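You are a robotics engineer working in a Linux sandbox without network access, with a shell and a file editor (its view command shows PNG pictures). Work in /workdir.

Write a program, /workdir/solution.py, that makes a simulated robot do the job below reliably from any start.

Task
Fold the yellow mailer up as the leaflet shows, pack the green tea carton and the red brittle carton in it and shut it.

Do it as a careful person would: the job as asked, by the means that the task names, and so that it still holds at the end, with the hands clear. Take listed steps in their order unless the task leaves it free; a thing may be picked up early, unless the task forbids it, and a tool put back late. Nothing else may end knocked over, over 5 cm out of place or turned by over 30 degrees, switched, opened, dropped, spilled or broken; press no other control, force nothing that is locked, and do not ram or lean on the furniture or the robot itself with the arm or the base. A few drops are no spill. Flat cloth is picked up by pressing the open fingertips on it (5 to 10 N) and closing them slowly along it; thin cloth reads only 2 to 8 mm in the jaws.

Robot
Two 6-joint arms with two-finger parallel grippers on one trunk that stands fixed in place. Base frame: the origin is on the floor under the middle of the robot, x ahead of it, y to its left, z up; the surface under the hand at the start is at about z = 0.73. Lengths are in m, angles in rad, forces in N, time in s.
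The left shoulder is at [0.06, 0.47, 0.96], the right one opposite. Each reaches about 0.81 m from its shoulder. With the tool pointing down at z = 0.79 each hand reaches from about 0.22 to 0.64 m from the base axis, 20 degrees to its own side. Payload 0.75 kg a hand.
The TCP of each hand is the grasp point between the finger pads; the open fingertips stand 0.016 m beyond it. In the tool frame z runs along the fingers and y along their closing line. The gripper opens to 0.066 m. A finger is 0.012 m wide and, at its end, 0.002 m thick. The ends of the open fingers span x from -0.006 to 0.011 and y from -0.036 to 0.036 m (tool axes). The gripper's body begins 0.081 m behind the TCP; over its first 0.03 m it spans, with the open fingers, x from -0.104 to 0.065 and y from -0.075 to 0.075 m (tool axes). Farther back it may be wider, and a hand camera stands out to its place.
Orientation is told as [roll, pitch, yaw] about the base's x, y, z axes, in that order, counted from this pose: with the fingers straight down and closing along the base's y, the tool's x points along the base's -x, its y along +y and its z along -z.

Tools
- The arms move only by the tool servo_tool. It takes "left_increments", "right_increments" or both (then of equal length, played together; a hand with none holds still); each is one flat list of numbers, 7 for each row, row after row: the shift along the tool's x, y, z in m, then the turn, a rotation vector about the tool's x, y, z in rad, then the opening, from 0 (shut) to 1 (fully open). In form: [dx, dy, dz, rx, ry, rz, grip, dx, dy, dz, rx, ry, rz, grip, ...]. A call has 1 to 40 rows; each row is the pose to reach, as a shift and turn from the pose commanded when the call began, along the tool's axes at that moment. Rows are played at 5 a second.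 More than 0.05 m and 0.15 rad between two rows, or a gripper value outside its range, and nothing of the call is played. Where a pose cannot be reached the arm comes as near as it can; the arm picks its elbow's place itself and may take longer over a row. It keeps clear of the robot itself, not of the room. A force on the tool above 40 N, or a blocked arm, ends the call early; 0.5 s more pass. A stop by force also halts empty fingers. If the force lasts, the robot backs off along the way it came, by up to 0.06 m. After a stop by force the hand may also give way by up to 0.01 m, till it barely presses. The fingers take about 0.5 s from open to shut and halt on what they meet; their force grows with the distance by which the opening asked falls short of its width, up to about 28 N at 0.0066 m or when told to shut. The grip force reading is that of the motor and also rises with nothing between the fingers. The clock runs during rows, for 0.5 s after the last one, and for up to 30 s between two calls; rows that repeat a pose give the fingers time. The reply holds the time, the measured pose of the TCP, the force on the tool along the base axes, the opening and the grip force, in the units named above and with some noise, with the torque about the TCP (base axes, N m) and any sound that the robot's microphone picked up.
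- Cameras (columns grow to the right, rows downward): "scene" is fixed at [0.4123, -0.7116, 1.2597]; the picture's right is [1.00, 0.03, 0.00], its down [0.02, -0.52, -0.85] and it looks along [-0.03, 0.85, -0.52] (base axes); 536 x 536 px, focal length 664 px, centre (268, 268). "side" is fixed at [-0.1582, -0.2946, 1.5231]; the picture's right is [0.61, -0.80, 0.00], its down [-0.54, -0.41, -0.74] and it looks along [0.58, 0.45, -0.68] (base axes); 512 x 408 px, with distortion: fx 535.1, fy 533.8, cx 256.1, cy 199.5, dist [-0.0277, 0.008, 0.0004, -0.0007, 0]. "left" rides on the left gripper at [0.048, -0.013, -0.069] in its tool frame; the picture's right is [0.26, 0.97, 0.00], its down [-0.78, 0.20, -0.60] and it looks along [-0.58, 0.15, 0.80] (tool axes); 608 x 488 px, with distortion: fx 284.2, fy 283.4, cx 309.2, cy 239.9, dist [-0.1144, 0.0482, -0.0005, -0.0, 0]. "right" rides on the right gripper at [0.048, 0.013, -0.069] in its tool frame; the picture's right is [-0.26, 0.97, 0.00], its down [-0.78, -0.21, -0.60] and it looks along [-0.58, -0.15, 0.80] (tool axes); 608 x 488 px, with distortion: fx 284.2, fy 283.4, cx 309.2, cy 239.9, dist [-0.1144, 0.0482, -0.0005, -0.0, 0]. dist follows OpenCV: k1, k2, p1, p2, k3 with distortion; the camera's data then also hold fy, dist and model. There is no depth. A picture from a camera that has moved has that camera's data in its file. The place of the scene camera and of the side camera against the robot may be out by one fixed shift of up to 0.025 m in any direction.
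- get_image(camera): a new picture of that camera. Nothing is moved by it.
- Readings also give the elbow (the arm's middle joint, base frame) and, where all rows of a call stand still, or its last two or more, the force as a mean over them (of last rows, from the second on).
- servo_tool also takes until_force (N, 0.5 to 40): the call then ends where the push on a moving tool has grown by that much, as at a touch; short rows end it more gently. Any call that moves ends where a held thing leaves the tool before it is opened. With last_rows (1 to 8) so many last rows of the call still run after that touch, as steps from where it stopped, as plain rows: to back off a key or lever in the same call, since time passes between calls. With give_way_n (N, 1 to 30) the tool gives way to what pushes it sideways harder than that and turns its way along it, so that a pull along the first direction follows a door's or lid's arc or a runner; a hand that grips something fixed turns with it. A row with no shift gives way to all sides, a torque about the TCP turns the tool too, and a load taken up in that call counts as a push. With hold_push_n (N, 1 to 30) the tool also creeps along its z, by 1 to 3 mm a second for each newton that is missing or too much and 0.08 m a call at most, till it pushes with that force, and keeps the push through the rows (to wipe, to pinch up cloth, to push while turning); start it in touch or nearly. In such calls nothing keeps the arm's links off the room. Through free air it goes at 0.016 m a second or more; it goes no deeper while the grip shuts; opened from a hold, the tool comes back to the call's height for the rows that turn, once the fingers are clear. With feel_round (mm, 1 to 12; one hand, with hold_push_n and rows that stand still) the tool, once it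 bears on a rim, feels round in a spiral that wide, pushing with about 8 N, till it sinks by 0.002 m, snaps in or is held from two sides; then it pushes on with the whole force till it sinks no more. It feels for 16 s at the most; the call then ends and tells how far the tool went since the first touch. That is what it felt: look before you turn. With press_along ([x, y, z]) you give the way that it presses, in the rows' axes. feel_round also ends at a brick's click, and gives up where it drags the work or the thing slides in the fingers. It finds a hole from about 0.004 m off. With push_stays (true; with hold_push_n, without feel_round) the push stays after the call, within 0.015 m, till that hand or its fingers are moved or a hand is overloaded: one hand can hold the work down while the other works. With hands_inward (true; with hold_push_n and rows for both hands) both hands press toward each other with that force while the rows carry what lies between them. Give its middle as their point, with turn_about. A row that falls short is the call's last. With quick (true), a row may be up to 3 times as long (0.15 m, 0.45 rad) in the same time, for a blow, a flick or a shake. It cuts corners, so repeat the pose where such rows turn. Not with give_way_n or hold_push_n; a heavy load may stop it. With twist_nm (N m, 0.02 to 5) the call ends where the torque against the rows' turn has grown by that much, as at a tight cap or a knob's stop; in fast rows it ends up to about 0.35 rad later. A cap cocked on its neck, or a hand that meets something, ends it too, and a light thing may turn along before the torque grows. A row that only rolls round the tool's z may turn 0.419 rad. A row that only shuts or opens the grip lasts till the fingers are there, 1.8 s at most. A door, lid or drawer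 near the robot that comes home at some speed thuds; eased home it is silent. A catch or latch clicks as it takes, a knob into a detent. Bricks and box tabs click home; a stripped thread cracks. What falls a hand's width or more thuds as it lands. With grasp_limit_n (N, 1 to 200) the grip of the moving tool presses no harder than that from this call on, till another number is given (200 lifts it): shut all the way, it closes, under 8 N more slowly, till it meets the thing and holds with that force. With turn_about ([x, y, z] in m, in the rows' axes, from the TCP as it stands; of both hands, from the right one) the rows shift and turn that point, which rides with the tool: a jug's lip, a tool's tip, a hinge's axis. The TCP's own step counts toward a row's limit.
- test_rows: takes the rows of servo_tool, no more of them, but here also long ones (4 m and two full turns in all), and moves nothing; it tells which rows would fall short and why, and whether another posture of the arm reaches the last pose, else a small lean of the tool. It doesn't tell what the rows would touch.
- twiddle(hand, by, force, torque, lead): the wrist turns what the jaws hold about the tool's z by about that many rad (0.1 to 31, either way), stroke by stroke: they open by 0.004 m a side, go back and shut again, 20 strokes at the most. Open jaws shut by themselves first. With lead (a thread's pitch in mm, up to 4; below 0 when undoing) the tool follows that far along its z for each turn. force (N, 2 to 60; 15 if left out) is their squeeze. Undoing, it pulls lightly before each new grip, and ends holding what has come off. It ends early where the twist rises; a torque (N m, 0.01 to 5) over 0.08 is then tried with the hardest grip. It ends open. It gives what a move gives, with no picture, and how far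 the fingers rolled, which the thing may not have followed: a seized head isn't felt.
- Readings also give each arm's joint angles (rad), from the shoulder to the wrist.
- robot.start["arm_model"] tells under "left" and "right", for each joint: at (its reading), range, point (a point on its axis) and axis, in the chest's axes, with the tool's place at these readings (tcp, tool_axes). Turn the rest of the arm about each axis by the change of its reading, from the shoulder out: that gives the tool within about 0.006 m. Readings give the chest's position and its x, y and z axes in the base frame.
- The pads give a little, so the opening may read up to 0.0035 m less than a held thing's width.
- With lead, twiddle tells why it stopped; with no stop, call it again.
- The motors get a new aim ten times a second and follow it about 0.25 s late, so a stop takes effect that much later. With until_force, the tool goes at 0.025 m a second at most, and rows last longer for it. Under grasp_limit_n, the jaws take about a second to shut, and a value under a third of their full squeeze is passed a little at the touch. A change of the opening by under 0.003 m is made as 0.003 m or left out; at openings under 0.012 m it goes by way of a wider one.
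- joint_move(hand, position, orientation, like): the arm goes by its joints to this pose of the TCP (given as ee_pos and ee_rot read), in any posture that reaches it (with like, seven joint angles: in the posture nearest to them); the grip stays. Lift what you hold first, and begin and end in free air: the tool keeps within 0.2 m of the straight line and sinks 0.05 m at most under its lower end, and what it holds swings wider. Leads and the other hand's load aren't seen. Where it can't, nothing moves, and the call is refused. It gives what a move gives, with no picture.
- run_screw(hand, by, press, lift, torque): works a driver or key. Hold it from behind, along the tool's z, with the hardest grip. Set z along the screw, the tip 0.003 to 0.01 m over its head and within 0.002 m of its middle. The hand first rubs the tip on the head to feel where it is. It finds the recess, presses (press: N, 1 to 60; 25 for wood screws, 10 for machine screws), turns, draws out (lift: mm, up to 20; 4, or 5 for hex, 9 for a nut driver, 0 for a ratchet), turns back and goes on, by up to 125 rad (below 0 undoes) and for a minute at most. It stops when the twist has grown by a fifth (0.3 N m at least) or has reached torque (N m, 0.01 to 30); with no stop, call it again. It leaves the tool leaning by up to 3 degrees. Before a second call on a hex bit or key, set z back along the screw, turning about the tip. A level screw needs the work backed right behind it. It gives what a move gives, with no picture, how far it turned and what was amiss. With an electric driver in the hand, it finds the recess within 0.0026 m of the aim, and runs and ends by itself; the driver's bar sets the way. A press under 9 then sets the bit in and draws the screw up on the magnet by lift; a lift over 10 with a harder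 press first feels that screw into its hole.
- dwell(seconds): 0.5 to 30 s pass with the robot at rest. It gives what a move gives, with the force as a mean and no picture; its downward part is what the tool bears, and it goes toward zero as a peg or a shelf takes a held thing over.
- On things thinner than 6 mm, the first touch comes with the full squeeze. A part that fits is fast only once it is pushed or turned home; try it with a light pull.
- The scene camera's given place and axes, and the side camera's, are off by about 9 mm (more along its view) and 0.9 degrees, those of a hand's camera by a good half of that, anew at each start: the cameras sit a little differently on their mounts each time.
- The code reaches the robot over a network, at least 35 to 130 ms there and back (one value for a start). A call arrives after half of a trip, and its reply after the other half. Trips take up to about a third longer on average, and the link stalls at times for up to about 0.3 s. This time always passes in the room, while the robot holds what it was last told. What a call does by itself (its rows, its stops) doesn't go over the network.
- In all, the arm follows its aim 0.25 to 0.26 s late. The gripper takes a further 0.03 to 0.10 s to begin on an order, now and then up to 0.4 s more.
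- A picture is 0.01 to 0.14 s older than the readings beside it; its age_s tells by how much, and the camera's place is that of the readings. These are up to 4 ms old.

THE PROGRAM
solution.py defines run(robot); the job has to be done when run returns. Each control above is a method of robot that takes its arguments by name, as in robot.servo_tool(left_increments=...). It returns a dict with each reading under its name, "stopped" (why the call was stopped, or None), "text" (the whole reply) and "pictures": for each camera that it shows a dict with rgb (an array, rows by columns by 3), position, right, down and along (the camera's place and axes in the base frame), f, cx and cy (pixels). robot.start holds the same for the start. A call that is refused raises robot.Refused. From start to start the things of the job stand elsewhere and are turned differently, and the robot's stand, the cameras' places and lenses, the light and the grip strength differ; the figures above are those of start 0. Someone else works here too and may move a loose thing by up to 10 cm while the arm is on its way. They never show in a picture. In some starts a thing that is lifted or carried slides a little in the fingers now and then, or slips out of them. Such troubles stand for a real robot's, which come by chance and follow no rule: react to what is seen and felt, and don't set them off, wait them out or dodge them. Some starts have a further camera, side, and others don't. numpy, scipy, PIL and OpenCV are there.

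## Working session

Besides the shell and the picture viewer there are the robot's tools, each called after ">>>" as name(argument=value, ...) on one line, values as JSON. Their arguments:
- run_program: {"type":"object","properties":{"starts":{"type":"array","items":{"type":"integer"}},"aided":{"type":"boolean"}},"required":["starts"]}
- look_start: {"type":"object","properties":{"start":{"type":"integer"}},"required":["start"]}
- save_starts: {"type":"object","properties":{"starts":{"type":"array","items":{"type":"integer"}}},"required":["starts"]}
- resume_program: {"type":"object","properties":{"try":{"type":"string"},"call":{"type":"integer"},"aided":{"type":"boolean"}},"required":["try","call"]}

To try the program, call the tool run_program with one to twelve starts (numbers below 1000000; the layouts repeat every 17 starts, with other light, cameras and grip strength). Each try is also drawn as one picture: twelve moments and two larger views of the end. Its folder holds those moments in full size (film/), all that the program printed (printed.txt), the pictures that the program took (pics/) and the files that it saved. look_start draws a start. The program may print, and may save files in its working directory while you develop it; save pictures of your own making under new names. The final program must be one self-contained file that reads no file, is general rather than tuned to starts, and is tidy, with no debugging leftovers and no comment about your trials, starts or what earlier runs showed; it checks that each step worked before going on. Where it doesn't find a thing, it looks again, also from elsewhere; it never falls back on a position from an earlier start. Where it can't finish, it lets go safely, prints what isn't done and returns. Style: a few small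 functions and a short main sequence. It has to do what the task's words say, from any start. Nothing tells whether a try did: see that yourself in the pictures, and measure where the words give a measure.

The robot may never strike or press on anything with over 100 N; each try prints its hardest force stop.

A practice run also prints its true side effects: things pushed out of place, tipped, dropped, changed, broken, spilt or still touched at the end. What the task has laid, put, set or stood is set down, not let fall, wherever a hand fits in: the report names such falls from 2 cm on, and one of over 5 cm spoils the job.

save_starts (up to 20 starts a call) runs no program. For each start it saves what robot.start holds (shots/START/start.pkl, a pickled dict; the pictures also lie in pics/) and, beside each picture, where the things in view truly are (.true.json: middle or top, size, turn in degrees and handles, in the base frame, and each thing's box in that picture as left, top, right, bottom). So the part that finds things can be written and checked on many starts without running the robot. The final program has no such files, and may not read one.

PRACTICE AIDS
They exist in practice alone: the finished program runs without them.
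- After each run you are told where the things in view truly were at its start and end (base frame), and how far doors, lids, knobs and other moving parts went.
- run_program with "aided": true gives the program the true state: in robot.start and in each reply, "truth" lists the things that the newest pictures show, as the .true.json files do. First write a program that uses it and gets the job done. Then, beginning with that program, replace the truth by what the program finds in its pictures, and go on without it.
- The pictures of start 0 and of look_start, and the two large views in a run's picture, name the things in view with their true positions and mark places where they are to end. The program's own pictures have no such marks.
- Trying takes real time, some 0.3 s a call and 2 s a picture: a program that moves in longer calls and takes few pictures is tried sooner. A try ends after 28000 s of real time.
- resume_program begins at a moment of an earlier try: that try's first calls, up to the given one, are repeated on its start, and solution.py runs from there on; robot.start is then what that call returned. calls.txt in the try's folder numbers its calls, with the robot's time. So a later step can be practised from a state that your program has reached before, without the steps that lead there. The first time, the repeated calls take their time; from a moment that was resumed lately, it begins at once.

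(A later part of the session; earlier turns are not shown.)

>>> run_program(starts=[17,18,22,24,29,31], aided=true)

```text
start 17: the program ran to its end; ended at 692 s after 357 calls; force stops 0; side effects: none; picture: runs/048_start17/film.png
truly, at the start (base frame, m): yellow mailer middle [0.307, 0.149, 0.731], turned -114.0 degrees; green tea carton middle [0.305, 0.492, 0.739], turned 93.0 degrees; yellow mailer inside top [0.31, 0.147, 0.733], turned -114.0 degrees; red brittle carton middle [0.423, -0.198, 0.738], turned 137.0 degrees; yellow mailer right outer wall middle [0.256, 0.034, 0.731], turned to -0.0 degrees (shut 90.0, open 0.0); yellow mailer right wall top middle [0.242, 0.001, 0.731], turned to 0.0 degrees (shut 90.0, open 0.0); yellow mailer right back ear middle [0.341, 0.008, 0.731], turned to 0.0 degrees (shut 90.0, open 0.0); yellow mailer right inner wall middle [0.227, -0.032, 0.731], turned to 0.0 degrees (shut 90.0, open 0.0); yellow mailer right front ear middle [0.18, 0.079, 0.731], turned to -0.0 degrees (shut 90.0, open 0.0); yellow mailer back wall middle [0.388, 0.113, 0.731], turned to -0.0 degrees (shut 90.0, open 0.0); yellow mailer right lid wing middle [0.426, -0.019, 0.731], turned to 0.0 degrees (shut 90.0, open 0.0); yellow mailer front wall middle [0.226, 0.185, 0.731], turned to 0.0 degrees (shut 90.0, open 0.0); yellow mailer lid middle [0.468, 0.078, 0.731], turned to -0.0 degrees (shut 90.0, open 0.0); yellow mailer left wall top middle [0.372, 0.297, 0.731], turned to 0.0 degrees (shut 90.0, open 0.0); yellow mailer left outer wall middle [0.358, 0.264, 0.731], turned to -0.0 degrees (shut 90.0, open 0.0); yellow mailer left front ear middle [0.273, 0.289, 0.731], turned to -0.0 degrees (shut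 90.0, open 0.0)
truly, at the end (base frame, m): yellow mailer middle [0.38, 0.036, 0.731], turned -84.0 degrees; yellow mailer right wall top middle [0.39, -0.054, 0.797], turned to 88.8 degrees (shut 90.0, open 0.0); yellow mailer left wall top middle [0.37, 0.125, 0.797], turned to 86.9 degrees (shut 90.0, open 0.0); yellow mailer right lid wing middle [0.389, -0.046, 0.773], turned to 89.0 degrees (shut 90.0, open 0.0); yellow mailer right outer wall middle [0.391, -0.057, 0.764], turned to 89.6 degrees (shut 90.0, open 0.0); yellow mailer left outer wall middle [0.37, 0.129, 0.764], turned to 89.6 degrees (shut 90.0, open 0.0); yellow mailer left lid wing middle [0.371, 0.118, 0.773], turned to 89.0 degrees (shut 90.0, open 0.0); yellow mailer right inner wall middle [0.39, -0.05, 0.765], turned to 90.6 degrees (shut 90.0, open 0.0); yellow mailer left inner wall middle [0.371, 0.122, 0.765], turned to 92.4 degrees (shut 90.0, open 0.0); banded mug middle [0.389, -0.324, 0.77], turned -174.0 degrees; yellow mailer lid middle [0.38, 0.036, 0.797], turned to 88.7 degrees (shut 90.0, open 0.0); banded cup middle [0.282, -0.324, 0.762], turned -174.0 degrees; yellow mailer tuck flap middle [0.327, 0.03, 0.768], turned to 90.9 degrees (shut 90.0, open 0.0); yellow mailer front wall middle [0.324, 0.029, 0.764], turned to 89.2 degrees (shut 90.0, open 0.0); yellow mailer back wall middle [0.436, 0.042, 0.764], turned to 91.2 degrees (shut 90.0, open 0.0); brass spoon middle [0.49, -0.32, 0.744], turned -90.0 degrees
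truly, parts that move: yellow mailer right outer wall turns from 90 (shut) to 0 (open) degrees: -0 at the start, -0 to 90.4 on the way, 89.6 at the end; yellow mailer right wall top turns from 90 (shut) to 0 (open) degrees: 0 at the start, -0.5 to 89 on the way, 88.8 at the end; yellow mailer right back ear turns from 90 (shut) to 0 (open) degrees: 0 at the start, -2.6 to 159.3 on the way, 89.5 at the end; yellow mailer right inner wall turns from 90 (shut) to 0 (open) degrees: 0 at the start, 0 to 109.5 on the way, 90.6 at the end; yellow mailer right front ear turns from 90 (shut) to 0 (open) degrees: -0 at the start, -39.4 to 147 on the way, 89.5 at the end; yellow mailer back wall turns from 90 (shut) to 0 (open) degrees: -0 at the start, -0 to 136.4 on the way, 91.2 at the end; yellow mailer right lid wing turns from 90 (shut) to 0 (open) degrees: 0 at the start, -0.7 to 89 on the way, 89 at the end; yellow mailer front wall turns from 90 (shut) to 0 (open) degrees: 0 at the start, 0 to 149.9 on the way, 89.2 at the end

start 18: the program ran to its end; ended at 293 s after 177 calls; force stops 0; side effects: none; picture: runs/048_start18/film.png
truly, at the start (base frame, m): yellow mailer middle [0.33, 0.088, 0.731], turned -81.0 degrees; green tea carton middle [0.539, 0.328, 0.739], turned 161.0 degrees; yellow mailer inside top [0.334, 0.088, 0.733], turned -81.0 degrees; red brittle carton middle [0.558, -0.118, 0.738], turned 147.0 degrees; green tea mat middle [0.377, -0.715, 0.732], turned -90.0 degrees; banded mug middle [0.389, -0.416, 0.77], turned 177.0 degrees; yellow mailer left wall top middle [0.305, 0.248, 0.731], turned to 0.0 degrees (shut 90.0, open 0.0); yellow mailer left outer wall middle [0.31, 0.212, 0.731], turned to -0.0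 degrees (shut 90.0, open 0.0); yellow mailer left inner wall middle [0.299, 0.282, 0.731], turned to 0.0 degrees (shut 90.0, open 0.0); yellow mailer left back ear middle [0.399, 0.215, 0.731], turned to 0.0 degrees (shut 90.0, open 0.0); banded cup middle [0.282, -0.417, 0.762], turned 177.0 degrees; small mesh pot middle [0.515, -0.435, 0.774], turned 180.0 degrees; tea setting leaflet middle [0.673, -0.695, 0.863], turned -90.0 degrees; yellow mailer left front ear middle [0.225, 0.187, 0.731], turned to -0.0 degrees (shut 90.0, open 0.0); yellow mailer left lid wing middle [0.488, 0.22, 0.731], turned to -0.0 degrees (shut 90.0, open 0.0); yellow mailer back wall middle [0.418, 0.102, 0.731], turned to -0.0 degrees (shut 90.0, open 0.0)
truly, at the end (base frame, m): yellow mailer middle [0.332, 0.139, 0.745], turned -90.0 degrees; green tea carton middle [0.422, 0.497, 0.739], turned 179.0 degrees; yellow mailer inside top [0.336, 0.139, 0.747], turned -90.0 degrees; red brittle carton middle [0.563, -0.142, 0.738], turned 179.0 degrees; yellow mailer left outer wall middle [0.331, 0.263, 0.752], turned to -20.8 degrees (shut 90.0, open 0.0); yellow mailer left wall top middle [0.331, 0.298, 0.745], turned to 0.8 degrees (shut 90.0, open 0.0); yellow mailer left back ear middle [0.419, 0.253, 0.76], turned to -3.7 degrees (shut 90.0, open 0.0); yellow mailer left inner wall middle [0.331, 0.333, 0.738], turned to 0.5 degrees (shut 90.0, open 0.0); yellow mailer right inner wall middle [0.334, -0.057, 0.74], turned to 0.0 degrees (shut 90.0, open 0.0); yellow mailer left front ear middle [0.244, 0.252, 0.763], turned to -0.0 degrees (shut 90.0, open 0.0); yellow mailer right wall top middle [0.333, -0.022, 0.737], turned to 0.2 degrees (shut 90.0, open 0.0); yellow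 mailer left lid wing middle [0.508, 0.243, 0.767], turned to 16.3 degrees (shut 90.0, open 0.0); yellow mailer right outer wall middle [0.333, 0.014, 0.734], turned to 13.0 degrees (shut 90.0, open 0.0); yellow mailer right back ear middle [0.421, 0.026, 0.736], turned to 17.7 degrees (shut 90.0, open 0.0); banded mug middle [0.389, -0.325, 0.77], turned -174.0 degrees; yellow mailer right front ear middle [0.246, 0.024, 0.737], turned to 18.9 degrees (shut 90.0, open 0.0)
truly, parts that move: yellow mailer left wall top turns from 90 (shut) to 0 (open) degrees: 0 at the start, -0.8 to 1.7 on the way, 0.8 at the end; yellow mailer left outer wall turns from 90 (shut) to 0 (open) degrees: -0 at the start, -49.7 to -0 on the way, -20.8 at the end; yellow mailer left inner wall turns from 90 (shut) to 0 (open) degrees: 0 at the start, -0.8 to 1.5 on the way, 0.5 at the end; yellow mailer left back ear turns from 90 (shut) to 0 (open) degrees: 0 at the start, -5.7 to 0 on the way, -3.7 at the end; yellow mailer left front ear turns from 90 (shut) to 0 (open) degrees: -0 at the start, -0.1 to -0 on the way, -0 at the end; yellow mailer left lid wing turns from 90 (shut) to 0 (open) degrees: -0 at the start, -0 to 38.5 on the way, 16.3 at the end; yellow mailer back wall turns from 90 (shut) to 0 (open) degrees: -0 at the start, -0.5 to 4.7 on the way, -0.5 at the end; yellow mailer right wall top turns from 90 (shut) to 0 (open) degrees: 0 at the start, 0 to 0.2 on the way, 0.2 at the end

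start 22: the program ran to its end; ended at 873 s after 442 calls; force stops 0; side effects: none; picture: runs/048_start22/film.png
truly, at the start (base frame, m): yellow mailer middle [0.274, 0.15, 0.731], turned -122.0 degrees; green tea carton middle [0.24, 0.523, 0.739], turned 169.0 degrees; yellow mailer inside top [0.278, 0.148, 0.733], turned -122.0 degrees; red brittle carton middle [0.3, -0.122, 0.738], turned 178.0 degrees; yellow mailer right back ear middle [0.287, 0.006, 0.731], turned to 0.0 degrees (shut 90.0, open 0.0); yellow mailer right outer wall middle [0.207, 0.043, 0.731], turned to -0.0 degrees (shut 90.0, open 0.0); yellow mailer right wall top middle [0.188, 0.013, 0.731], turned to 0.0 degrees (shut 90.0, open 0.0); yellow mailer right lid wing middle [0.368, -0.034, 0.731], turned to 0.0 degrees (shut 90.0, open 0.0); yellow mailer back wall middle [0.35, 0.102, 0.731], turned to -0.0 degrees (shut 90.0, open 0.0); yellow mailer right inner wall middle [0.17, -0.017, 0.731], turned to 0.0 degrees (shut 90.0, open 0.0); yellow mailer lid middle [0.424, 0.056, 0.731], turned to -0.0 degrees (shut 90.0, open 0.0); yellow mailer right front ear middle [0.139, 0.099, 0.731], turned to -0.0 degrees (shut 90.0, open 0.0); yellow mailer front wall middle [0.199, 0.197, 0.731], turned to 0.0 degrees (shut 90.0, open 0.0); yellow mailer tuck flap middle [0.495, 0.012, 0.731], turned to -0.0 degrees (shut 90.0, open 0.0); yellow mailer left back ear middle [0.41, 0.201, 0.731], turned to 0.0 degrees (shut 90.0, open 0.0); yellow mailer left lid wing middle [0.48, 0.146, 0.731], turned to -0.0 degrees (shut 90.0, open 0.0)
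truly, at the end (base frame, m): yellow mailer middle [0.394, 0.026, 0.731], turned -84.0 degrees; green tea carton middle [0.385, 0.029, 0.742], turned 96.0 degrees; yellow mailer inside top [0.398, 0.027, 0.733], turned -84.0 degrees; red brittle carton middle [0.375, 0.03, 0.76], turned -85.0 degrees; yellow mailer right lid wing middle [0.416, -0.058, 0.839], turned to 79.6 degrees (shut 90.0, open 0.0); yellow mailer tuck flap middle [0.382, 0.025, 0.906], turned to 53.5 degrees (shut 90.0, open 0.0); yellow mailer right wall top middle [0.403, -0.063, 0.797], turned to 88.9 degrees (shut 90.0, open 0.0); yellow mailer right outer wall middle [0.403, -0.067, 0.764], turned to 89.6 degrees (shut 90.0, open 0.0); yellow mailer lid middle [0.429, 0.03, 0.848], turned to 20.2 degrees (shut 90.0, open 0.0); banded mug middle [0.339, -0.274, 0.77], turned -174.0 degrees; yellow mailer front wall middle [0.338, 0.021, 0.764], turned to 90.0 degrees (shut 90.0, open 0.0); yellow mailer left lid wing middle [0.399, 0.113, 0.839], turned to 79.9 degrees (shut 90.0, open 0.0); yellow mailer left wall top middle [0.385, 0.116, 0.797], turned to 86.6 degrees (shut 90.0, open 0.0); banded cup middle [0.232, -0.274, 0.762], turned -174.0 degrees; yellow mailer back wall middle [0.45, 0.032, 0.764], turned to 91.2 degrees (shut 90.0, open 0.0); yellow mailer left outer wall middle [0.385, 0.119, 0.764], turned to 89.6 degrees (shut 90.0, open 0.0)
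truly, parts that move: yellow mailer right back ear turns from 90 (shut) to 0 (open) degrees: 0 at the start, -8.3 to 155.7 on the way, 89.5 at the end; yellow mailer right outer wall turns from 90 (shut) to 0 (open) degrees: -0 at the start, -0 to 90.4 on the way, 89.6 at the end; yellow mailer right wall top turns from 90 (shut) to 0 (open) degrees: 0 at the start, -0.5 to 90.4 on the way, 88.9 at the end; yellow mailer right lid wing turns from 90 (shut) to 0 (open) degrees: 0 at the start, 0 to 88.9 on the way, 79.6 at the end; yellow mailer back wall turns from 90 (shut) to 0 (open) degrees: -0 at the start, -0.1 to 140.2 on the way, 91.2 at the end; yellow mailer right inner wall turns from 90 (shut) to 0 (open) degrees: 0 at the start, 0 to 109.6 on the way, 90.5 at the end; yellow mailer lid turns from 90 (shut) to 0 (open) degrees: -0 at the start, -6.7 to 44 on the way, 20.2 at the end; yellow mailer right front ear turns from 90 (shut) to 0 (open) degrees: -0 at the start, -53 to 151 on the way, 89.5 at the end

start 24: the program crashed; ended at 46 s after 45 calls; force stops 0; side effects: none; picture: runs/048_start24/film.png
truly, at the start (base frame, m): yellow mailer middle [0.402, 0.142, 0.731], turned -75.0 degrees; green tea carton middle [0.455, 0.462, 0.739], turned 60.0 degrees; yellow mailer inside top [0.406, 0.143, 0.733], turned -75.0 degrees; red brittle carton middle [0.383, -0.189, 0.738], turned -31.0 degrees; yellow mailer right front ear middle [0.348, 0.008, 0.731], turned to -0.0 degrees (shut 90.0, open 0.0); yellow mailer front wall middle [0.317, 0.118, 0.731], turned to 0.0 degrees (shut 90.0, open 0.0); yellow mailer right outer wall middle [0.436, 0.02, 0.731], turned to -0.0 degrees (shut 90.0, open 0.0); yellow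 mailer right wall top middle [0.445, -0.014, 0.731], turned to 0.0 degrees (shut 90.0, open 0.0); yellow mailer left inner wall middle [0.35, 0.332, 0.731], turned to 0.0 degrees (shut 90.0, open 0.0); yellow mailer right inner wall middle [0.455, -0.048, 0.731], turned to 0.0 degrees (shut 90.0, open 0.0); yellow mailer left wall top middle [0.359, 0.298, 0.731], turned to 0.0 degrees (shut 90.0, open 0.0); yellow mailer left outer wall middle [0.369, 0.263, 0.731], turned to -0.0 degrees (shut 90.0, open 0.0); yellow mailer left front ear middle [0.287, 0.229, 0.731], turned to -0.0 degrees (shut 90.0, open 0.0); yellow mailer left back ear middle [0.456, 0.276, 0.731], turned to 0.0 degrees (shut 90.0, open 0.0); yellow mailer right back ear middle [0.517, 0.054, 0.731], turned to 0.0 degrees (shut 90.0, open 0.0); yellow mailer left lid wing middle [0.544, 0.291, 0.731], turned to -0.0 degrees (shut 90.0, open 0.0)
truly, at the end (base frame, m): yellow mailer middle [0.402, 0.142, 0.731], turned -75.0 degrees; green tea carton middle [0.455, 0.462, 0.739], turned 60.0 degrees; yellow mailer inside top [0.406, 0.143, 0.733], turned -75.0 degrees; red brittle carton middle [0.568, -0.132, 0.738], turned 0.0 degrees; yellow mailer right outer wall middle [0.436, 0.02, 0.731], turned to -0.0 degrees (shut 90.0, open 0.0); yellow mailer right wall top middle [0.445, -0.014, 0.731], turned to 0.0 degrees (shut 90.0, open 0.0); yellow mailer left outer wall middle [0.369, 0.263, 0.731], turned to -0.0 degrees (shut 90.0, open 0.0); yellow mailer left wall top middle [0.359, 0.298, 0.731], turned to 0.0 degrees (shut 90.0, open 0.0); yellow mailer right inner wall middle [0.455, -0.048, 0.731], turned to 0.0 degrees (shut 90.0, open 0.0); yellow mailer left inner wall middle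 [0.35, 0.332, 0.731], turned to 0.0 degrees (shut 90.0, open 0.0); yellow mailer right front ear middle [0.348, 0.008, 0.731], turned to -0.0 degrees (shut 90.0, open 0.0); yellow mailer right back ear middle [0.517, 0.054, 0.731], turned to 0.0 degrees (shut 90.0, open 0.0); yellow mailer left back ear middle [0.456, 0.276, 0.731], turned to 0.0 degrees (shut 90.0, open 0.0); yellow mailer left front ear middle [0.287, 0.229, 0.731], turned to -0.0 degrees (shut 90.0, open 0.0); yellow mailer front wall middle [0.317, 0.118, 0.731], turned to 0.0 degrees (shut 90.0, open 0.0); yellow mailer back wall middle [0.488, 0.165, 0.731], turned to -0.0 degrees (shut 90.0, open 0.0)
truly, parts that move: yellow mailer right front ear turns from 90 (shut) to 0 (open) degrees: -0 at the start, -0 to -0 on the way, -0 at the end; yellow mailer front wall turns from 90 (shut) to 0 (open) degrees: 0 at the start, 0 to 0 on the way, 0 at the end; yellow mailer right outer wall turns from 90 (shut) to 0 (open) degrees: -0 at the start, -0 to -0 on the way, -0 at the end; yellow mailer right wall top turns from 90 (shut) to 0 (open) degrees: 0 at the start, 0 to 0 on the way, 0 at the end; yellow mailer left inner wall turns from 90 (shut) to 0 (open) degrees: 0 at the start, 0 to 0 on the way, 0 at the end; yellow mailer right inner wall turns from 90 (shut) to 0 (open) degrees: 0 at the start, 0 to 0 on the way, 0 at the end; yellow mailer left wall top turns from 90 (shut) to 0 (open) degrees: 0 at the start, 0 to 0 on the way, 0 at the end; yellow mailer left outer wall turns from 90 (shut) to 0 (open) degrees: -0 at the start, -0 to -0 on the way, -0 at the end
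Traceback (most recent call last):
  File "solution.py", line 1489, in run
    quiet(); go(Cell(Spy(robot)))
             ~~^^^^^^^^^^^^^^^^^^
  File "solution.py", line 1483, in go
    try: persist(cell, step, loose)
         ~~~~~~~^^^^^^^^^^^^^^^^^^^
  File "solution.py", line 1336, in persist
    return step(cell)
  File "solution.py", line 837, in lift_lid
    bring(cell, on_table(np.clip(far - 0.29, 0.31, 0.33), 0.12, 0))
    ~~~~~^^^^^^^^^^^^^^^^^^^^^^^^^^^^^^^^^^^^^^^^^^^^^^^^^^^^^^^^^^
  File "solution.py", line 764, in bring
    drag(cell, target)
    ~~~~^^^^^^^^^^^^^^
  File "solution.py", line 755, in drag
    cell.move(**ways)
    ~~~~~~~~~^^^^^^^^
  File "solution.py", line 577, in move
    self.reply = self.robot.servo_tool(**numbers, **(options or {}))
                 ~~~~~~~~~~~~~~~~~~~~~^^^^^^^^^^^^^^^^^^^^^^^^^^^^^^
  File "solution.py", line 1385, in f
    r = getattr(s.r, k)(**kw); s.n += 1; s.note(r)
Refused: row 1 steps farther than a row can; nothing moved

start 29: the program crashed; ended at 718 s after 358 calls; force stops 0; side effects: none; picture: runs/048_start29/film.png
truly, at the start (base frame, m): yellow mailer middle [0.421, 0.152, 0.731], turned -57.0 degrees; green tea carton middle [0.372, 0.458, 0.739], turned -3.0 degrees; yellow mailer inside top [0.425, 0.155, 0.733], turned -57.0 degrees; red brittle carton middle [0.379, -0.187, 0.738], turned 64.0 degrees; yellow mailer right front ear middle [0.41, 0.008, 0.731], turned to -0.0 degrees (shut 90.0, open 0.0); yellow mailer front wall middle [0.347, 0.104, 0.731], turned to 0.0 degrees (shut 90.0, open 0.0); yellow mailer left front ear middle [0.285, 0.202, 0.731], turned to -0.0 degrees (shut 90.0, open 0.0); yellow mailer right outer wall middle [0.489, 0.047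, 0.731], turned to -0.0 degrees (shut 90.0, open 0.0); yellow mailer left back ear middle [0.432, 0.297, 0.731], turned to 0.0 degrees (shut 90.0, open 0.0); yellow mailer right wall top middle [0.509, 0.016, 0.731], turned to 0.0 degrees (shut 90.0, open 0.0); yellow mailer left lid wing middle [0.512, 0.337, 0.731], turned to -0.0 degrees (shut 90.0, open 0.0); yellow mailer left inner wall middle [0.314, 0.318, 0.731], turned to 0.0 degrees (shut 90.0, open 0.0); yellow mailer left wall top middle [0.333, 0.288, 0.731], turned to 0.0 degrees (shut 90.0, open 0.0); yellow mailer right inner wall middle [0.528, -0.013, 0.731], turned to 0.0 degrees (shut 90.0, open 0.0); yellow mailer left outer wall middle [0.353, 0.258, 0.731], turned to -0.0 degrees (shut 90.0, open 0.0); yellow mailer back wall middle [0.496, 0.201, 0.731], turned to -0.0 degrees (shut 90.0, open 0.0)
truly, at the end (base frame, m): yellow mailer middle [0.278, 0.019, 0.732], turned -75.0 degrees; green tea carton middle [0.288, 0.021, 0.743], turned -82.0 degrees; yellow mailer inside top [0.282, 0.02, 0.733], turned -75.0 degrees; red brittle carton middle [0.279, 0.02, 0.761], turned -82.0 degrees; yellow mailer right lid wing middle [0.324, -0.073, 0.841], turned to 40.0 degrees (shut 90.0, open 0.0); yellow mailer right wall top middle [0.302, -0.068, 0.796], turned to 94.9 degrees (shut 90.0, open 0.0); yellow mailer tuck flap middle [0.263, 0.014, 0.892], turned to 77.0 degrees (shut 90.0, open 0.0); yellow mailer lid middle [0.311, 0.028, 0.847], turned to 22.2 degrees (shut 90.0, open 0.0); yellow mailer right outer wall middle [0.303, -0.071, 0.764], turned to 89.6 degrees (shut 90.0, open 0.0); yellow mailer right inner wall middle [0.301, -0.065, 0.764], turned to 85.2 degrees (shut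 90.0, open 0.0); yellow mailer left lid wing middle [0.272, 0.123, 0.842], turned to 33.1 degrees (shut 90.0, open 0.0); yellow mailer back wall middle [0.332, 0.034, 0.764], turned to 90.9 degrees (shut 90.0, open 0.0); yellow mailer front wall middle [0.224, 0.004, 0.764], turned to 89.7 degrees (shut 90.0, open 0.0); banded cup middle [0.382, -0.324, 0.762], turned -174.0 degrees; yellow mailer left wall top middle [0.255, 0.106, 0.796], turned to 93.3 degrees (shut 90.0, open 0.0); yellow mailer left outer wall middle [0.254, 0.109, 0.764], turned to 89.6 degrees (shut 90.0, open 0.0)
truly, parts that move: yellow mailer right front ear turns from 90 (shut) to 0 (open) degrees: -0 at the start, -45.7 to 152.8 on the way, 89.5 at the end; yellow mailer front wall turns from 90 (shut) to 0 (open) degrees: 0 at the start, 0 to 151.5 on the way, 89.7 at the end; yellow mailer left front ear turns from 90 (shut) to 0 (open) degrees: -0 at the start, -45.7 to 152.9 on the way, 89.5 at the end; yellow mailer right outer wall turns from 90 (shut) to 0 (open) degrees: -0 at the start, -0 to 90.4 on the way, 89.6 at the end; yellow mailer left back ear turns from 90 (shut) to 0 (open) degrees: 0 at the start, -7.2 to 158.9 on the way, 89.5 at the end; yellow mailer right wall top turns from 90 (shut) to 0 (open) degrees: 0 at the start, -0.5 to 95.5 on the way, 94.9 at the end; yellow mailer left lid wing turns from 90 (shut) to 0 (open) degrees: -0 at the start, -24.4 to 96.9 on the way, 33.1 at the end; yellow mailer left inner wall turns from 90 (shut) to 0 (open) degrees: 0 at the start, 0 to 108.9 on the way, 86.1 at the end
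Traceback (most recent call last):
  File "solution.py", line 1489, in run
    quiet(); go(Cell(Spy(robot)))
             ~~^^^^^^^^^^^^^^^^^^
  File "solution.py", line 1483, in go
    try: persist(cell, step, loose)
         ~~~~~~~^^^^^^^^^^^^^^^^^^^
  File "solution.py", line 1336, in persist
    return step(cell)
  File "solution.py", line 1283, in steer_tuck
    cell.move(right=[key('right', cell.place, (-20, 110, 230), -50, 20, -90, 1, step=None), at(slope, tuck, 10, 50, None)],
    ~~~~~~~~~^^^^^^^^^^^^^^^^^^^^^^^^^^^^^^^^^^^^^^^^^^^^^^^^^^^^^^^^^^^^^^^^^^^^^^^^^^^^^^^^^^^^^^^^^^^^^^^^^^^^^^^^^^^^^^
  File "solution.py", line 577, in move
    self.reply = self.robot.servo_tool(**numbers, **(options or {}))
                 ~~~~~~~~~~~~~~~~~~~~~^^^^^^^^^^^^^^^^^^^^^^^^^^^^^^
  File "solution.py", line 1385, in f
    r = getattr(s.r, k)(**kw); s.n += 1; s.note(r)
Refused: row 1 steps farther than a row can; nothing moved

start 31: the program crashed; ended at 73 s after 71 calls; force stops 0; side effects: none; picture: runs/048_start31/film.png
truly, at the start (base frame, m): yellow mailer middle [0.247, 0.186, 0.731], turned -84.0 degrees; green tea carton middle [0.479, 0.446, 0.739], turned 92.0 degrees; yellow mailer inside top [0.251, 0.187, 0.733], turned -84.0 degrees; red brittle carton middle [0.436, -0.112, 0.738], turned 25.0 degrees; yellow mailer right wall top middle [0.263, 0.025, 0.731], turned to 0.0 degrees (shut 90.0, open 0.0); yellow mailer right inner wall middle [0.267, -0.01, 0.731], turned to 0.0 degrees (shut 90.0, open 0.0); yellow mailer right outer wall middle [0.26, 0.061, 0.731], turned to -0.0 degrees (shut 90.0, open 0.0); yellow mailer right back ear middle [0.346, 0.08, 0.731], turned to 0.0 degrees (shut 90.0, open 0.0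); yellow mailer right front ear middle [0.171, 0.063, 0.731], turned to -0.0 degrees (shut 90.0, open 0.0); yellow mailer right lid wing middle [0.434, 0.098, 0.731], turned to 0.0 degrees (shut 90.0, open 0.0); yellow mailer back wall middle [0.336, 0.195, 0.731], turned to -0.0 degrees (shut 90.0, open 0.0); yellow mailer front wall middle [0.159, 0.178, 0.731], turned to 0.0 degrees (shut 90.0, open 0.0); yellow mailer lid middle [0.423, 0.204, 0.731], turned to -0.0 degrees (shut 90.0, open 0.0); yellow mailer left back ear middle [0.323, 0.309, 0.731], turned to 0.0 degrees (shut 90.0, open 0.0); yellow mailer left lid wing middle [0.413, 0.309, 0.731], turned to -0.0 degrees (shut 90.0, open 0.0); yellow mailer left inner wall middle [0.228, 0.382, 0.731], turned to 0.0 degrees (shut 90.0, open 0.0)
truly, at the end (base frame, m): yellow mailer middle [0.247, 0.186, 0.731], turned -84.0 degrees; green tea carton middle [0.479, 0.446, 0.739], turned 92.0 degrees; yellow mailer inside top [0.251, 0.187, 0.733], turned -84.0 degrees; red brittle carton middle [0.562, -0.134, 0.738], turned 0.0 degrees; yellow mailer right back ear middle [0.346, 0.08, 0.731], turned to 0.0 degrees (shut 90.0, open 0.0); yellow mailer left back ear middle [0.323, 0.309, 0.731], turned to 0.0 degrees (shut 90.0, open 0.0); yellow mailer right outer wall middle [0.26, 0.061, 0.731], turned to -0.0 degrees (shut 90.0, open 0.0); yellow mailer right wall top middle [0.263, 0.025, 0.731], turned to 0.0 degrees (shut 90.0, open 0.0); yellow mailer left outer wall middle [0.235, 0.312, 0.731], turned to -0.0 degrees (shut 90.0, open 0.0); yellow mailer left lid wing middle [0.413, 0.309, 0.731], turned to -0.0 degrees (shut 90.0, open 0.0); yellow mailer right lid wing middle [0.434, 0.098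, 0.731], turned to 0.0 degrees (shut 90.0, open 0.0); yellow mailer left wall top middle [0.232, 0.347, 0.731], turned to 0.0 degrees (shut 90.0, open 0.0); yellow mailer right inner wall middle [0.267, -0.01, 0.731], turned to 0.0 degrees (shut 90.0, open 0.0); yellow mailer left inner wall middle [0.228, 0.382, 0.731], turned to 0.0 degrees (shut 90.0, open 0.0); yellow mailer back wall middle [0.336, 0.195, 0.731], turned to -0.0 degrees (shut 90.0, open 0.0); yellow mailer lid middle [0.423, 0.204, 0.731], turned to -0.0 degrees (shut 90.0, open 0.0)
truly, parts that move: yellow mailer right wall top turns from 90 (shut) to 0 (open) degrees: 0 at the start, 0 to 0 on the way, 0 at the end; yellow mailer right inner wall turns from 90 (shut) to 0 (open) degrees: 0 at the start, 0 to 0 on the way, 0 at the end; yellow mailer right outer wall turns from 90 (shut) to 0 (open) degrees: -0 at the start, -0 to -0 on the way, -0 at the end; yellow mailer right back ear turns from 90 (shut) to 0 (open) degrees: 0 at the start, 0 to 0 on the way, 0 at the end; yellow mailer right front ear turns from 90 (shut) to 0 (open) degrees: -0 at the start, -0 to -0 on the way, -0 at the end; yellow mailer right lid wing turns from 90 (shut) to 0 (open) degrees: 0 at the start, 0 to 0 on the way, 0 at the end; yellow mailer back wall turns from 90 (shut) to 0 (open) degrees: -0 at the start, -0 to -0 on the way, -0 at the end; yellow mailer front wall turns from 90 (shut) to 0 (open) degrees: 0 at the start, 0 to 0 on the way, 0 at the end
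Traceback (most recent call last):
  File "solution.py", line 1489, in run
    quiet(); go(Cell(Spy(robot)))
             ~~^^^^^^^^^^^^^^^^^^
  File "solution.py", line 1483, in go
    try: persist(cell, step, loose)
         ~~~~~~~^^^^^^^^^^^^^^^^^^^
  File "solution.py", line 1336, in persist
    return step(cell)
  File "solution.py", line 837, in lift_lid
    bring(cell, on_table(np.clip(far - 0.29, 0.31, 0.33), 0.12, 0))
    ~~~~~^^^^^^^^^^^^^^^^^^^^^^^^^^^^^^^^^^^^^^^^^^^^^^^^^^^^^^^^^^
  File "solution.py", line 764, in bring
    drag(cell, target)
    ~~~~^^^^^^^^^^^^^^
  File "solution.py", line 755, in drag
    cell.move(**ways)
    ~~~~~~~~~^^^^^^^^
  File "solution.py", line 577, in move
    self.reply = self.robot.servo_tool(**numbers, **(options or {}))
                 ~~~~~~~~~~~~~~~~~~~~~^^^^^^^^^^^^^^^^^^^^^^^^^^^^^^
  File "solution.py", line 1385, in f
    r = getattr(s.r, k)(**kw); s.n += 1; s.note(r)
Refused: row 1 steps farther than a row can; nothing moved
```

```bash
cd /workdir && ls runs/048_start17 | head -50 | tr '\n' ' ' && cut -c1-170 runs/048_start17/log.txt | grep -v '^STATE'
```

```text
calls.txt film film.png log.txt pics printed.txt s1.state s10.state s11.state s12.state s13.state s14.state s15.state s2.state s3.state s4.state s5.state s6.state s7.state s8.state s9.state solution.py survey049.pkl survey055.pkl survey061.pkl survey067.pkl survey073.pkl survey082.pkl survey089.pkl survey095.pkl survey105.pkl survey113.pkl survey123.pkl survey136.pkl survey145.pkl survey150.pkl survey174.pkl survey186.pkl survey195.pkl survey208.pkl survey226.pkl survey248.pkl survey266.pkl survey273.pkl survey282.pkl survey292.pkl survey304.pkl survey314.pkl survey326.pkl survey336.pkl ## 0 find the mailer
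     misfit [0.1 0.1]
     misfit [0.3 0.3 0.3 0.3]
     misfit [0.8 0.4 0.4 0.4 0.7 0.2]
     misfit [1.  0.6 0.3 0.7 0.9 0.3 0.7 0.8]
     misfit [1.1 0.6 0.3 0.7 0.9 0.2 0.9 0.9 0.6 0.4]
     misfit [1.  0.7 0.3 0.9 1.  0.2 0.9 0.8 0.7 0.4 1.2 0.6]
## 1 put the red carton aside
34 t35 gripped err -3,1,2 w41 F 1,1,4 | 307,149 -24 | 
     red 423,-193,730 -43 true 425,-196,739 136 tilt 0
36 t39 set err -3,4,4 w42 F -7,-5,4 | 307,149 -24 | 
     red 560,-135,730 0 true 565,-130,738 -180 tilt 0
## 2 put the green carton aside
## 3 lift the lid
49   SEE 274 0.87 314,130,-7 moved 4,10,-7 vs 0,-2,0 
55   SEE 284 0.87 312,123,-3 moved 2,3,-3 vs 0,-2,0 
61   SEE 276 0.87 309,121,-1 moved -1,1,-1 vs 0,-3,1 
62 t71 hold err -1,1,3 w0 F -8,-11,28 | 309,124 -1 | 
67   SEE 153 0.85 310,122,-1 moved 1,1,0 vs 1,-2,0 
68 t79 pried err -2,6,-7 w66 F 0,6,0 | 309,124 -1 | LLW 40
73   SEE 169 0.86 310,122,-1 moved 0,0,0 vs 1,-2,0 LLW 16
75 t91 hold err 1,1,4 w0 F 0,-3,22 | 309,125 -1 | LLW 16
77 t104 swung err 11,5,5 w66 F 4,5,-2 | 312,124 -3 tilt 2 | BW 102 lid 3.4 LLW 18 ROW 2.3
82   SEE 104 0.70 314,123,-3 moved 4,0,-2 vs 2,-1,0 BW 51
## 4 raise the front wall
89   SEE 261 0.86 379,120,-1 moved -9,0,-1 vs 0,-2,0 BW 47(50)
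95   SEE 267 0.86 385,121,0 moved -3,1,0 vs 0,-2,0 BW 47(50)
98 t144 tilted err -2,-2,-3 w2 F -7,0,0 | 369,125 0 tilt 43 | FW 43 BW 50 lid -2.1 LLW -25
105   SEE 212 0.79 383,120,1 moved -2,0,1 vs 0,-3,0 BW 41
106 t162 hold err -1,3,4 w0 F 0,-1,25 | 383,123 1 | FW 13 BW 42 LLW? -1.0
108 t175 over err -6,-3,4 w66 F -9,5,13 | 383,123 0 | FW 150 LFE -39 RFE -39 ROW 0.0
113   SEE 153 0.74 384,122,1 moved 1,1,0 vs 1,-1,1 
## 5 raise the back wall
115 t183 hold err -1,4,4 w66 F -2,-3,24 | 383,124 0 | FW 87 LFE -17 RFE -17
118 t202 over err 9,0,8 w0 F 8,-1,0 | 374,125 3 | BW 136 lid 0.7 LBE -2.6 LLW 1.2 RBE -2.6
123   SEE 180 0.74 374,123,4 moved -10,1,3 vs 1,-2,0 BW 76(136) RFE -14(-17)
## 6 fold the left side
125 t215 pinch err -6,1,2 w2 F -5,-5,4 | 367,125 4 | FW 89 BW 75
128 t227 ear over err -1,-3,0 w0 F -4,2,5 | 367,125 4 | BW 68 LBE 161
131 t242 ear over err 5,0,2 w0 F 4,1,1 | 375,118 1 | LFE 153 LBE 93
136   SEE 138 0.61 375,117,2 moved 1,-6,-2 vs 1,-1,1 FW 89 BW 68 LFE 85(88) LBE 92
138 t252 lifted err 1,-3,2 w66 F -4,1,4 | 373,78 2 tilt 6 | LFE 88 ROW 2.3 RWT 2.4
139 t255 down err 1,-3,2 w66 F -4,2,2 | 372,117 1 | LOW 9.1 LWT 4.5 LIW 4.0
140 t262 up err 1,4,1 w66 F -5,5,6 | 372,117 1 | LOW 90 LWT 24 LIW 12
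145   SEE 148 0.66 373,115,2 moved -2,-2,0 vs 1,-2,1 
150   SEE 204 0.69 372,114,2 moved -2,-1,0 vs 1,-3,0 
151 t278 back held err -3,3,2 w2 F 8,6,5 | 367,114 2 | FW 87 BW 88 LOW? 47 LWT 9.9 LIW 1.4
TEXT 153 ['stopped in row 15 (left hand): the held thing left the tool; the commanded pose is now the measured one']
155 t294 squeeze err 0,-3,2 w8 F 2,-2,-3 | 365,114 2 | LBE 90 LOW 90 LWT 71 LIW 110
157 t297 slid err 0,-2,1 w9 F 0,-2,-4 | 365,115 1 | LWT 73 LIW 107
158 t299 squeeze err 0,-2,2 w9 F 0,-1,0 | 364,115 2 | 
160 t302 slid err 0,-1,2 w9 F -1,0,0 | 364,115 2 | LWT 76 LIW 105
161 t304 squeeze err 0,-2,2 w8 F 0,-1,-1 | 364,115 2 | 
163 t307 slid err -1,-2,2 w9 F -1,2,1 | 363,115 2 | 
164 t308 squeeze err 0,-2,2 w8 F -2,2,0 | 363,115 2 | LWT 77
TEXT 166 ['heard: click, click']
166 t312 slid err 3,-3,2 w9 F 4,-5,-2 | 366,114 2 | LWT 80 LIW 100
167 t314 out err -2,0,0 w26 F -1,2,-6 | 365,114 2 | 
169 t326 seated err -3,1,-2 w0 F -1,0,-5 | 366,115 3 | LWT 87 LIW 92
174   SEE 244 0.79 367,114,3 moved -5,0,1 vs 1,-1,0 LFE 81(90) LBE 81(90)
## 7 fold the right side
175 t336 pinch err -2,-1,0 w2 F 1,-1,3 | 365,114 3 | FW 89 ROW? -0.0
178 t348 ear over err 0,1,2 w0 F -5,-6,2 | 364,115 2 | RBE 159
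181 t363 ear over err 5,-1,3 w0 F -2,-6,2 | 364,116 3 | RFE 147 RBE 92
186   SEE 151 0.63 365,114,3 moved -2,0,0 vs 1,-2,0 LFE 84(90) LBE 81(90) LWT 96(87) RFE 83
188 t373 lifted err -1,0,2 w66 F -4,-4,3 | 361,157 3 tilt 6 | RFE 85
189 t375 down err 0,1,2 w66 F -4,-4,3 | 362,117 3 | ROW 8.6 RIW 3.8
190 t383 up err 6,-5,3 w66 F -5,-9,4 | 362,117 3 | RFE 90 ROW 90 RWT 21 RIW 12
195   SEE 94 0.54 363,115,3 moved -2,1,0 vs 1,-2,0 LFE 84(90) LBE 81(90) LWT 102(87) ROW 48(90)
198 t401 squeeze err 3,1,6 w8 F -2,-2,5 | 364,117 4 | RBE 90 RWT 71 RIW 110
TEXT 200 ['heard: click, click']
200 t405 slid err 0,-1,-3 w9 F 4,10,-5 | 362,115 3 | RWT 81 RIW 100
201 t406 out err 0,-2,-1 w26 F 2,1,-4 | 362,115 3 | 
203 t418 seated err -1,-3,-3 w0 F 1,0,-4 | 361,116 3 | RWT 89 RIW 90
208   SEE 203 0.71 362,113,3 moved -1,-2,0 vs 1,-3,0 LFE 82(90) LBE 82(90) LWT 94(87) RFE 81(90) RBE 82(90)
## 8 fetch the red carton
216 t433 gripped err 0,-2,0 w41 F -10,-9,4 | 361,116 3 | 
     red 565,-130,730 1 true 565,-131,739 -180 tilt 0
218 t438 set err -2,-1,0 w42 F 0,-2,6 | 361,116 3 | 
     red 335,-115,730 90 true 332,-113,738 -90 tilt 0
## 9 pack the green carton
220 t446 pinch err -3,1,1 w2 F -1,1,3 | 359,116 3 | 
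226   SEE 188 0.69 354,60,1 moved -1,0,1 vs 1,-3,1 LFE 83(90) LBE 82(90) LWT 93(87) RFE 81(90) RBE 79(90) RWT 94(89) RIW 85(90)
237 t464 gripped err -4,-7,-3 w43 F 0,0,2 | 353,63 0 | 
     gre 304,490,730 94 true 301,490,740 93 tilt 0
239 t472 set err 1,-1,4 w43 F -5,9,9 | 358,59 2 | lid -5.2
     gre 347,60,733 91 true 353,76,742 88 tilt 0
     in box ('0,14,3', 87)
248   SEE 193 0.70 360,62,0 moved 6,2,-1 vs 1,-3,1 LFE 82(90) LBE 82(90) LWT 92(87) RFE 81(90) RBE 80(90) RWT 95(89) RIW 83(90)
## 10 pack the red carton
255 t488 gripped err 2,2,5 w41 F -4,-5,3 | 359,65 -1 | lid? -1.4
     red 333,-114,730 90 true 334,-113,739 -90 tilt 0
257 t494 set err 2,-1,4 w42 F 2,2,8 | 368,62 3 | 
     red 353,62,752 90 true 353,59,760 -90 tilt 0
     in box ('-9,-11,22', 88)
266   SEE 181 0.70 368,58,3 moved 8,-4,4 vs 1,-3,0 LFE 82(90) LBE 82(90) LWT 92(87) RFE 81(90) RBE 81(90) RWT 100(89) RIW 83(90)
## 11 fold the tuck flap
267 t505 pinch err -1,0,1 w2 F -1,-1,2 | 366,61 3 | 
273   SEE 217 0.76 366,32,2 moved 2,6,2 vs 0,-3,1 LFE 83(90) LBE 82(90) LWT 93(87) RFE 83(90) RBE 82(90) RWT 100(89) RIW 81(91)
275 t518 pinched err -1,-1,-1 w2 F -4,4,2 | 366,34 2 | BW 90
276 t523 twist err -2,0,1 w2 F -5,2,5 | 369,35 2 | lid 1.2 TF 113 LLW -6.1
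277 t529 tuck free err -2,1,1 w40 F 6,-2,-5 | 369,35 2 | TF 59
282   SEE 192 0.77 371,32,2 moved 5,1,0 vs 2,-3,0 TF 59 LFE 78(90) LBE 82(90) LWT 93(87) LLW -3 RFE 83(90) RBE 82(90) RWT 100(89) RIW 81(91)
## 12 tuck the wings in
283 t543 pinched err -4,1,-3 w2 F -4,2,2 | 368,35 2 | LLW -3.2
284 t548 twist err -3,1,-2 w2 F -4,7,0 | 368,35 3 | LLW 66 RLW 68
285 t550 cocked err 1,8,-3 w5 F -2,10,0 | 375,34 3 | LLW 85 RLW 88
285 t550 cocked err 4,-6,3 w5 F -2,-8,2 | 375,34 3 | 
286 t554 low err 4,5,1 w7 F -1,8,5 | 380,36 4 tilt 1 | LLW 88
287 t557 wings free err -2,1,3 w20 F 2,-5,-6 | 377,36 3 | LLW 68 RLW 50
292   SEE 133 0.74 378,33,3 moved 7,0,1 vs 1,-3,0 lid 17 LFE 78(90) LBE 82(90) LWT 95(87) LLW 65 RFE 84(90) RBE 83(90) RWT 101(89) RIW 81(91) RLW 49
Trouble: the wings are not inside.
292 t558 TROUBLE  | 377,36 3 | lid 17 LLW 66
304   SEE 322 0.80 378,33,3 moved 0,1,0 vs 1,-3,0 LFE 81(90) LBE 83(90) LWT 94(87) LLW 57 RFE 84(90) RBE 84(90) RWT 102(89) RIW 80(91)
305 t586 pinched err 0,2,0 w2 F -2,5,1 | 379,36 3 | LLW 56
306 t588 twist err -4,1,0 w2 F -2,6,1 | 375,36 2 | lid 8.3 LLW 67 RLW 66
307 t591 cocked err 1,4,1 w6 F -2,6,2 | 382,37 3 tilt 1 | LLW 90 RLW 86
307 t591 cocked err 3,-7,2 w5 F -4,-11,2 | 382,37 3 tilt 1 | 
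308 t596 low err 3,5,0 w5 F -1,10,4 | 387,37 3 tilt 2 | lid 44 TF 57 RLW 88
309 t598 wings free err 1,1,3 w20 F 3,-6,-5 | 383,37 4 | lid 19 LLW 79 RLW 79
314   SEE 144 0.76 384,35,4 moved 6,1,1 vs 1,-2,0 lid 19 LFE 81(90) LBE 83(90) LWT 95(87) LLW 78 RFE 85(90) RBE 83(90) RWT 101(89) RIW 80(91) RLW 78
Trouble: the wings are not inside.
314 t599 TROUBLE  | 383,37 4 | 
326   SEE 325 0.80 384,34,4 moved 0,0,0 vs 1,-3,0 LFE 81(90) LBE 82(90) LWT 96(87) RFE 84(90) RBE 84(90) RWT 103(89) RIW 80(91)
327 t626 pinched err -1,1,-1 w3 F -1,3,1 | 381,39 6 tilt 1 | 
328 t629 twist err -5,1,-3 w2 F 0,-4,-5 | 374,38 5 tilt 1 | lid 6.1 LLW 66 RLW 68
329 t631 cocked err 2,8,-2 w6 F -4,9,2 | 382,41 5 tilt 1 | lid 8.2 LLW 87 RLW 86
329 t631 cocked err 2,-5,3 w5 F -4,-10,1 | 382,41 5 tilt 1 | 
330 t636 low err 4,7,-1 w7 F -1,9,3 | 386,40 6 tilt 1 | lid 43 RLW 88
331 t638 wings free err -1,1,3 w20 F 3,-6,-6 | 384,39 6 | lid 29 RLW 86
336   SEE 116 0.72 385,36,7 moved 0,2,2 vs 1,-3,1 LFE 81(90) LBE 82(90) LWT 96(87) RFE 84(90) RBE 84(90) RWT 104(89) RIW 80(91)
## 13 tuck the flap in
338 t652 backed err -1,0,0 w0 F 9,-4,-4 | 383,39 6 | 
339 t657 bent err 4,-1,7 w45 F 4,8,0 | 383,38 6 | lid 36 TF 120
TEXT 340 ['stopped in row 6 (right hand): the held thing left the tool; the commanded pose is now the measured one']
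341 t660 in err 3,-2,4 w40 F -5,-9,8 | 383,38 6 | lid 56 TF 123 RLW 88
342 t661 in err 5,-2,5 w41 F -1,0,6 | 383,38 6 | lid 64 TF 122
348   SEE 117 0.69 384,36,7 moved 0,0,0 vs 2,-2,1 TF 93(106) LFE 81(90) LBE 82(90) LWT 95(87) LLW 85(88) RFE 83(90) RBE 84(90) RWT 100(89) RIW 80(91)
## 14 press the lid shut
349 t677 pressed err -2,-1,-1 w0 F 0,0,6 | 380,36 6 | lid 88 TF 91 LLW 89
355   SEE 251 0.79 380,34,6 moved -4,-2,0 vs 0,-2,0 FW 89 LFE 82(90) LBE 84(90) LWT 92(87) LLW 85(89) RFE 83(90) RBE 83(90) RWT 93(89) RIW 80(91)
DONE
357 t683 peek  | 380,36 6 | 
```

```bash
cd /workdir && for d in runs/048_*; do echo $d $(stat -c %y $d/s1.state | cut -c12-19) $(stat -c %y $d/log.txt | cut -c12-19) $(ls $d/pics | wc -l); done; head -c 600 runs/048_start17/calls.txt; cat runs/048_start17/printed.txt; f(){ cut -c1-190 $1 | grep -v '^STATE\|misfit' | sed -E 's/ (L|R)(FE|BE|WT|IW) [0-9]+\((8[5-9]|9[0-9])\)//g'; }; f runs/048_start18/log.txt; echo; f runs/048_start24/log.txt; echo; f runs/048_start31/log.txt
```

```text
runs/048_start17 20:20:14 21:16:13 346
runs/048_start18 20:20:41 20:38:42 198
runs/048_start22 20:20:18 21:35:23 360
runs/048_start24 20:20:17 20:21:12 70
runs/048_start29 20:20:17 21:15:59 354
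runs/048_start31 20:20:38 20:22:28 98
1 0.1 s get_image
2 0.1 s get_image
3 0.2 s get_image
4 0.3 s get_image
5 2.7 s servo_tool
6 2.7 s get_image
7 3.2 s get_image
8 6.1 s servo_tool
9 6.2 s get_image
10 6.6 s get_image
11 11.4 s servo_tool
12 11.4 s get_image
13 11.6 s get_image
14 14.3 s servo_tool
15 14.3 s get_image
16 14.4 s get_image
17 18.0 s servo_tool
18 18.0 s get_image
19 18.1 s get_image
20 24.3 s servo_tool
21 24.4 s get_image
22 24.5 s get_image
23 25.6 s get_image
24 26.1 s get_image
25 26.4 s get_image
26 26.5 s get_image
27 26.6 s get_image
28 26.7 s get_image
29 26.8 s get_image
30 26.8 s get_image
31 29.2 s ser## 0 find the mailer
## 1 put the red carton aside
36 t41 gripped err 1,-7,-3 w43 F -10,-8,8 | 330,88 9 | 
     red 554,-114,730 -34 true 555,-122,739 146 tilt 0
38 t46 set err 2,-7,-5 w42 F -4,-3,5 | 330,88 9 | 
     red 560,-135,730 0 true 563,-142,738 179 tilt 0
## 2 put the green carton aside
52 t58 gripped err -1,1,-1 w43 F -4,0,2 | 330,88 9 | 
     gre 536,327,730 -18 true 539,327,739 162 tilt 0
54 t63 set err -3,-3,-2 w43 F -2,0,4 | 330,88 9 | 
     gre 420,500,730 0 true 422,497,739 179 tilt 0
## 3 lift the lid
64   SEE 278 0.88 337,115,5 moved 7,-5,5 vs -3,0,0 
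70   SEE 272 0.87 335,120,2 moved 5,0,2 vs -3,0,0 
71 t88 hold err 8,-6,2 w0 F 3,0,29 | 340,122 4 | 
76   SEE 159 0.81 337,122,4 moved 2,3,2 vs -3,0,0 
77 t96 pried err -2,6,-8 w66 F 2,4,-2 | 340,122 4 | LLW 38
82   SEE 169 0.80 338,122,4 moved 1,0,0 vs -2,0,0 LLW 14
84 t109 hold err 13,-6,2 w0 F -3,-5,32 | 342,130 1 | LLW 14
86 t123 swung err 0,-3,3 w66 F 3,0,-7 | 336,135 4 tilt 2 | LOW -5.8 RFE 5.9 RBE 5.7 ROW 3.1
91   SEE 141 0.71 334,134,4 moved -3,12,0 vs -2,-1,0 LOW -0(-6) LLW 23(15) RFE 2(6)
Trouble: the lid has not come up.
91 t126 TROUBLE  | 336,135 4 tilt 2 | 
103   SEE 256 0.79 327,123,3 moved -7,-11,-1 vs -3,-1,0 LOW -1(-6) LLW 18(15)
109   SEE 237 0.83 331,123,1 moved 1,3,1 vs -3,-1,0 LOW -1(-5)
110 t158 hold err 12,-5,2 w0 F -4,-8,30 | 338,132 0 tilt 2 | 
112 t171 swung err 40,19,10 w66 F 17,10,-2 | 309,125 18 tilt 37 | BW 4.7 LBE -5.7 LOW -47 LLW 16 RFE 36 RBE 33 ROW 37
117   SEE 64 0.46 331,135,2 moved 0,13,0 vs -2,-1,0 LBE 3(-4) LOW 0(-18) LLW 28(16) RFE 10(18) RBE 9(16) ROW 5(13)
Trouble: the lid has not come up.
117 t174 TROUBLE  | 333,136 2 tilt 7 | BW -0.3 LBE -3.8 LOW -18 RFE 18 RBE 16 ROW 13
129   SEE 126 0.54 331,133,2 moved 0,-3,0 vs -1,-2,0 LBE 4(-4) LOW 1(-18) LLW 41(16) RFE 11(18) RBE 10(16) ROW 6(13) RLW -1(6)
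135   SEE 214 0.75 331,123,1 moved 1,3,1 vs -2,-2,0 LBE 4(-3) LOW 1(-6) LLW 38(16) RFE 15(18) RBE 14(16) RLW 1(6)
136 t208 hold err 13,-4,2 w0 F -2,-6,33 | 338,133 -2 tilt 2 | LOW -6.0 ROW 6.0 RLW? 6.3
138 t221 swung err 40,20,12 w66 F 16,10,1 | 308,126 17 tilt 39 | BW 4.5 LOW -49 RFE 36 RBE 34 ROW 39
143   SEE 64 0.46 330,139,0 moved -1,16,0 vs -2,1,-1 LBE 4(-4) LOW 2(-21) LLW 26(16) RFE 10(19) RBE 9(18) ROW 2(11) RLW -0(6)
Trouble: the lid has not come up.
143 t224 TROUBLE  | 332,138 1 tilt 9 | BW -0.4 LOW -21 RFE 19 RBE 18 ROW 11
155   SEE 125 0.54 328,134,2 moved -2,-5,1 vs -2,-3,0 LBE 5(-4) LOW 4(-20) LWT -4(1) LIW -5(0) LLW 60(16) RFE 11(19) RBE 10(18) ROW 5(13) RLW -0(7)
161   SEE 200 0.73 331,125,0 moved 1,5,0 vs -2,-2,0 LBE 4(-4) LOW 3(-6) LWT -3(1) LIW -4(1) LLW 59(16) RFE 16(19) RBE 14(18) RLW 2(7)
162 t258 hold err 14,-5,2 w0 F -4,-8,31 | 339,134 -3 tilt 2 | LOW -6.2 ROW 6.2
164 t272 swung err 39,19,13 w66 F 15,10,0 | 307,126 17 tilt 39 | BW 4.4 LOW -50 RFE 37 RBE 35 ROW 39
169   SEE 64 0.46 331,140,0 moved 0,16,0 vs -2,1,0 LBE 4(-4) LOW 4(-22) LWT -4(1) LIW -5(0) LLW 25(16) RFE 9(19) RBE 9(18) ROW 1(10) RLW 0(7)
Trouble: the lid has not come up.
169 t274 TROUBLE  | 333,139 0 tilt 9 | BW -0.5 LOW -22 RFE 19 RBE 18 ROW 10
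NOT DONE lift the lid

## 0 find the mailer
## 1 put the red carton aside
34 t35 gripped err -2,2,0 w41 F 0,-1,3 | 402,142 15 | 
     red 380,-189,730 -31 true 384,-188,739 -31 tilt 0
36 t40 set err 0,2,0 w42 F -11,-8,6 | 402,142 15 | 
     red 560,-135,730 0 true 568,-132,738 0 tilt 0
## 2 put the green carton aside
## 3 lift the lid

## 0 find the mailer
## 1 put the red carton aside
34 t38 gripped err -3,2,0 w0 F -2,-2,2 | 247,186 6 | 
     red 437,-113,730 24 true 493,-48,738 25 tilt 0
Trouble: the red brittle carton is not in the fingers.
34 t38 TROUBLE  | 247,186 6 | 
46   SEE 246 0.85 251,186,6 moved 0,0,0 vs 4,0,0 
56 t59 gripped err -4,1,-2 w41 F -5,-5,2 | 247,186 6 | 
     red 495,-49,730 24 true 493,-46,739 24 tilt 0
58 t63 set err 1,2,0 w41 F 2,1,2 | 247,186 6 | 
     red 560,-135,730 0 true 562,-134,738 0 tilt 0
## 2 put the green carton aside
## 3 lift the lid
```

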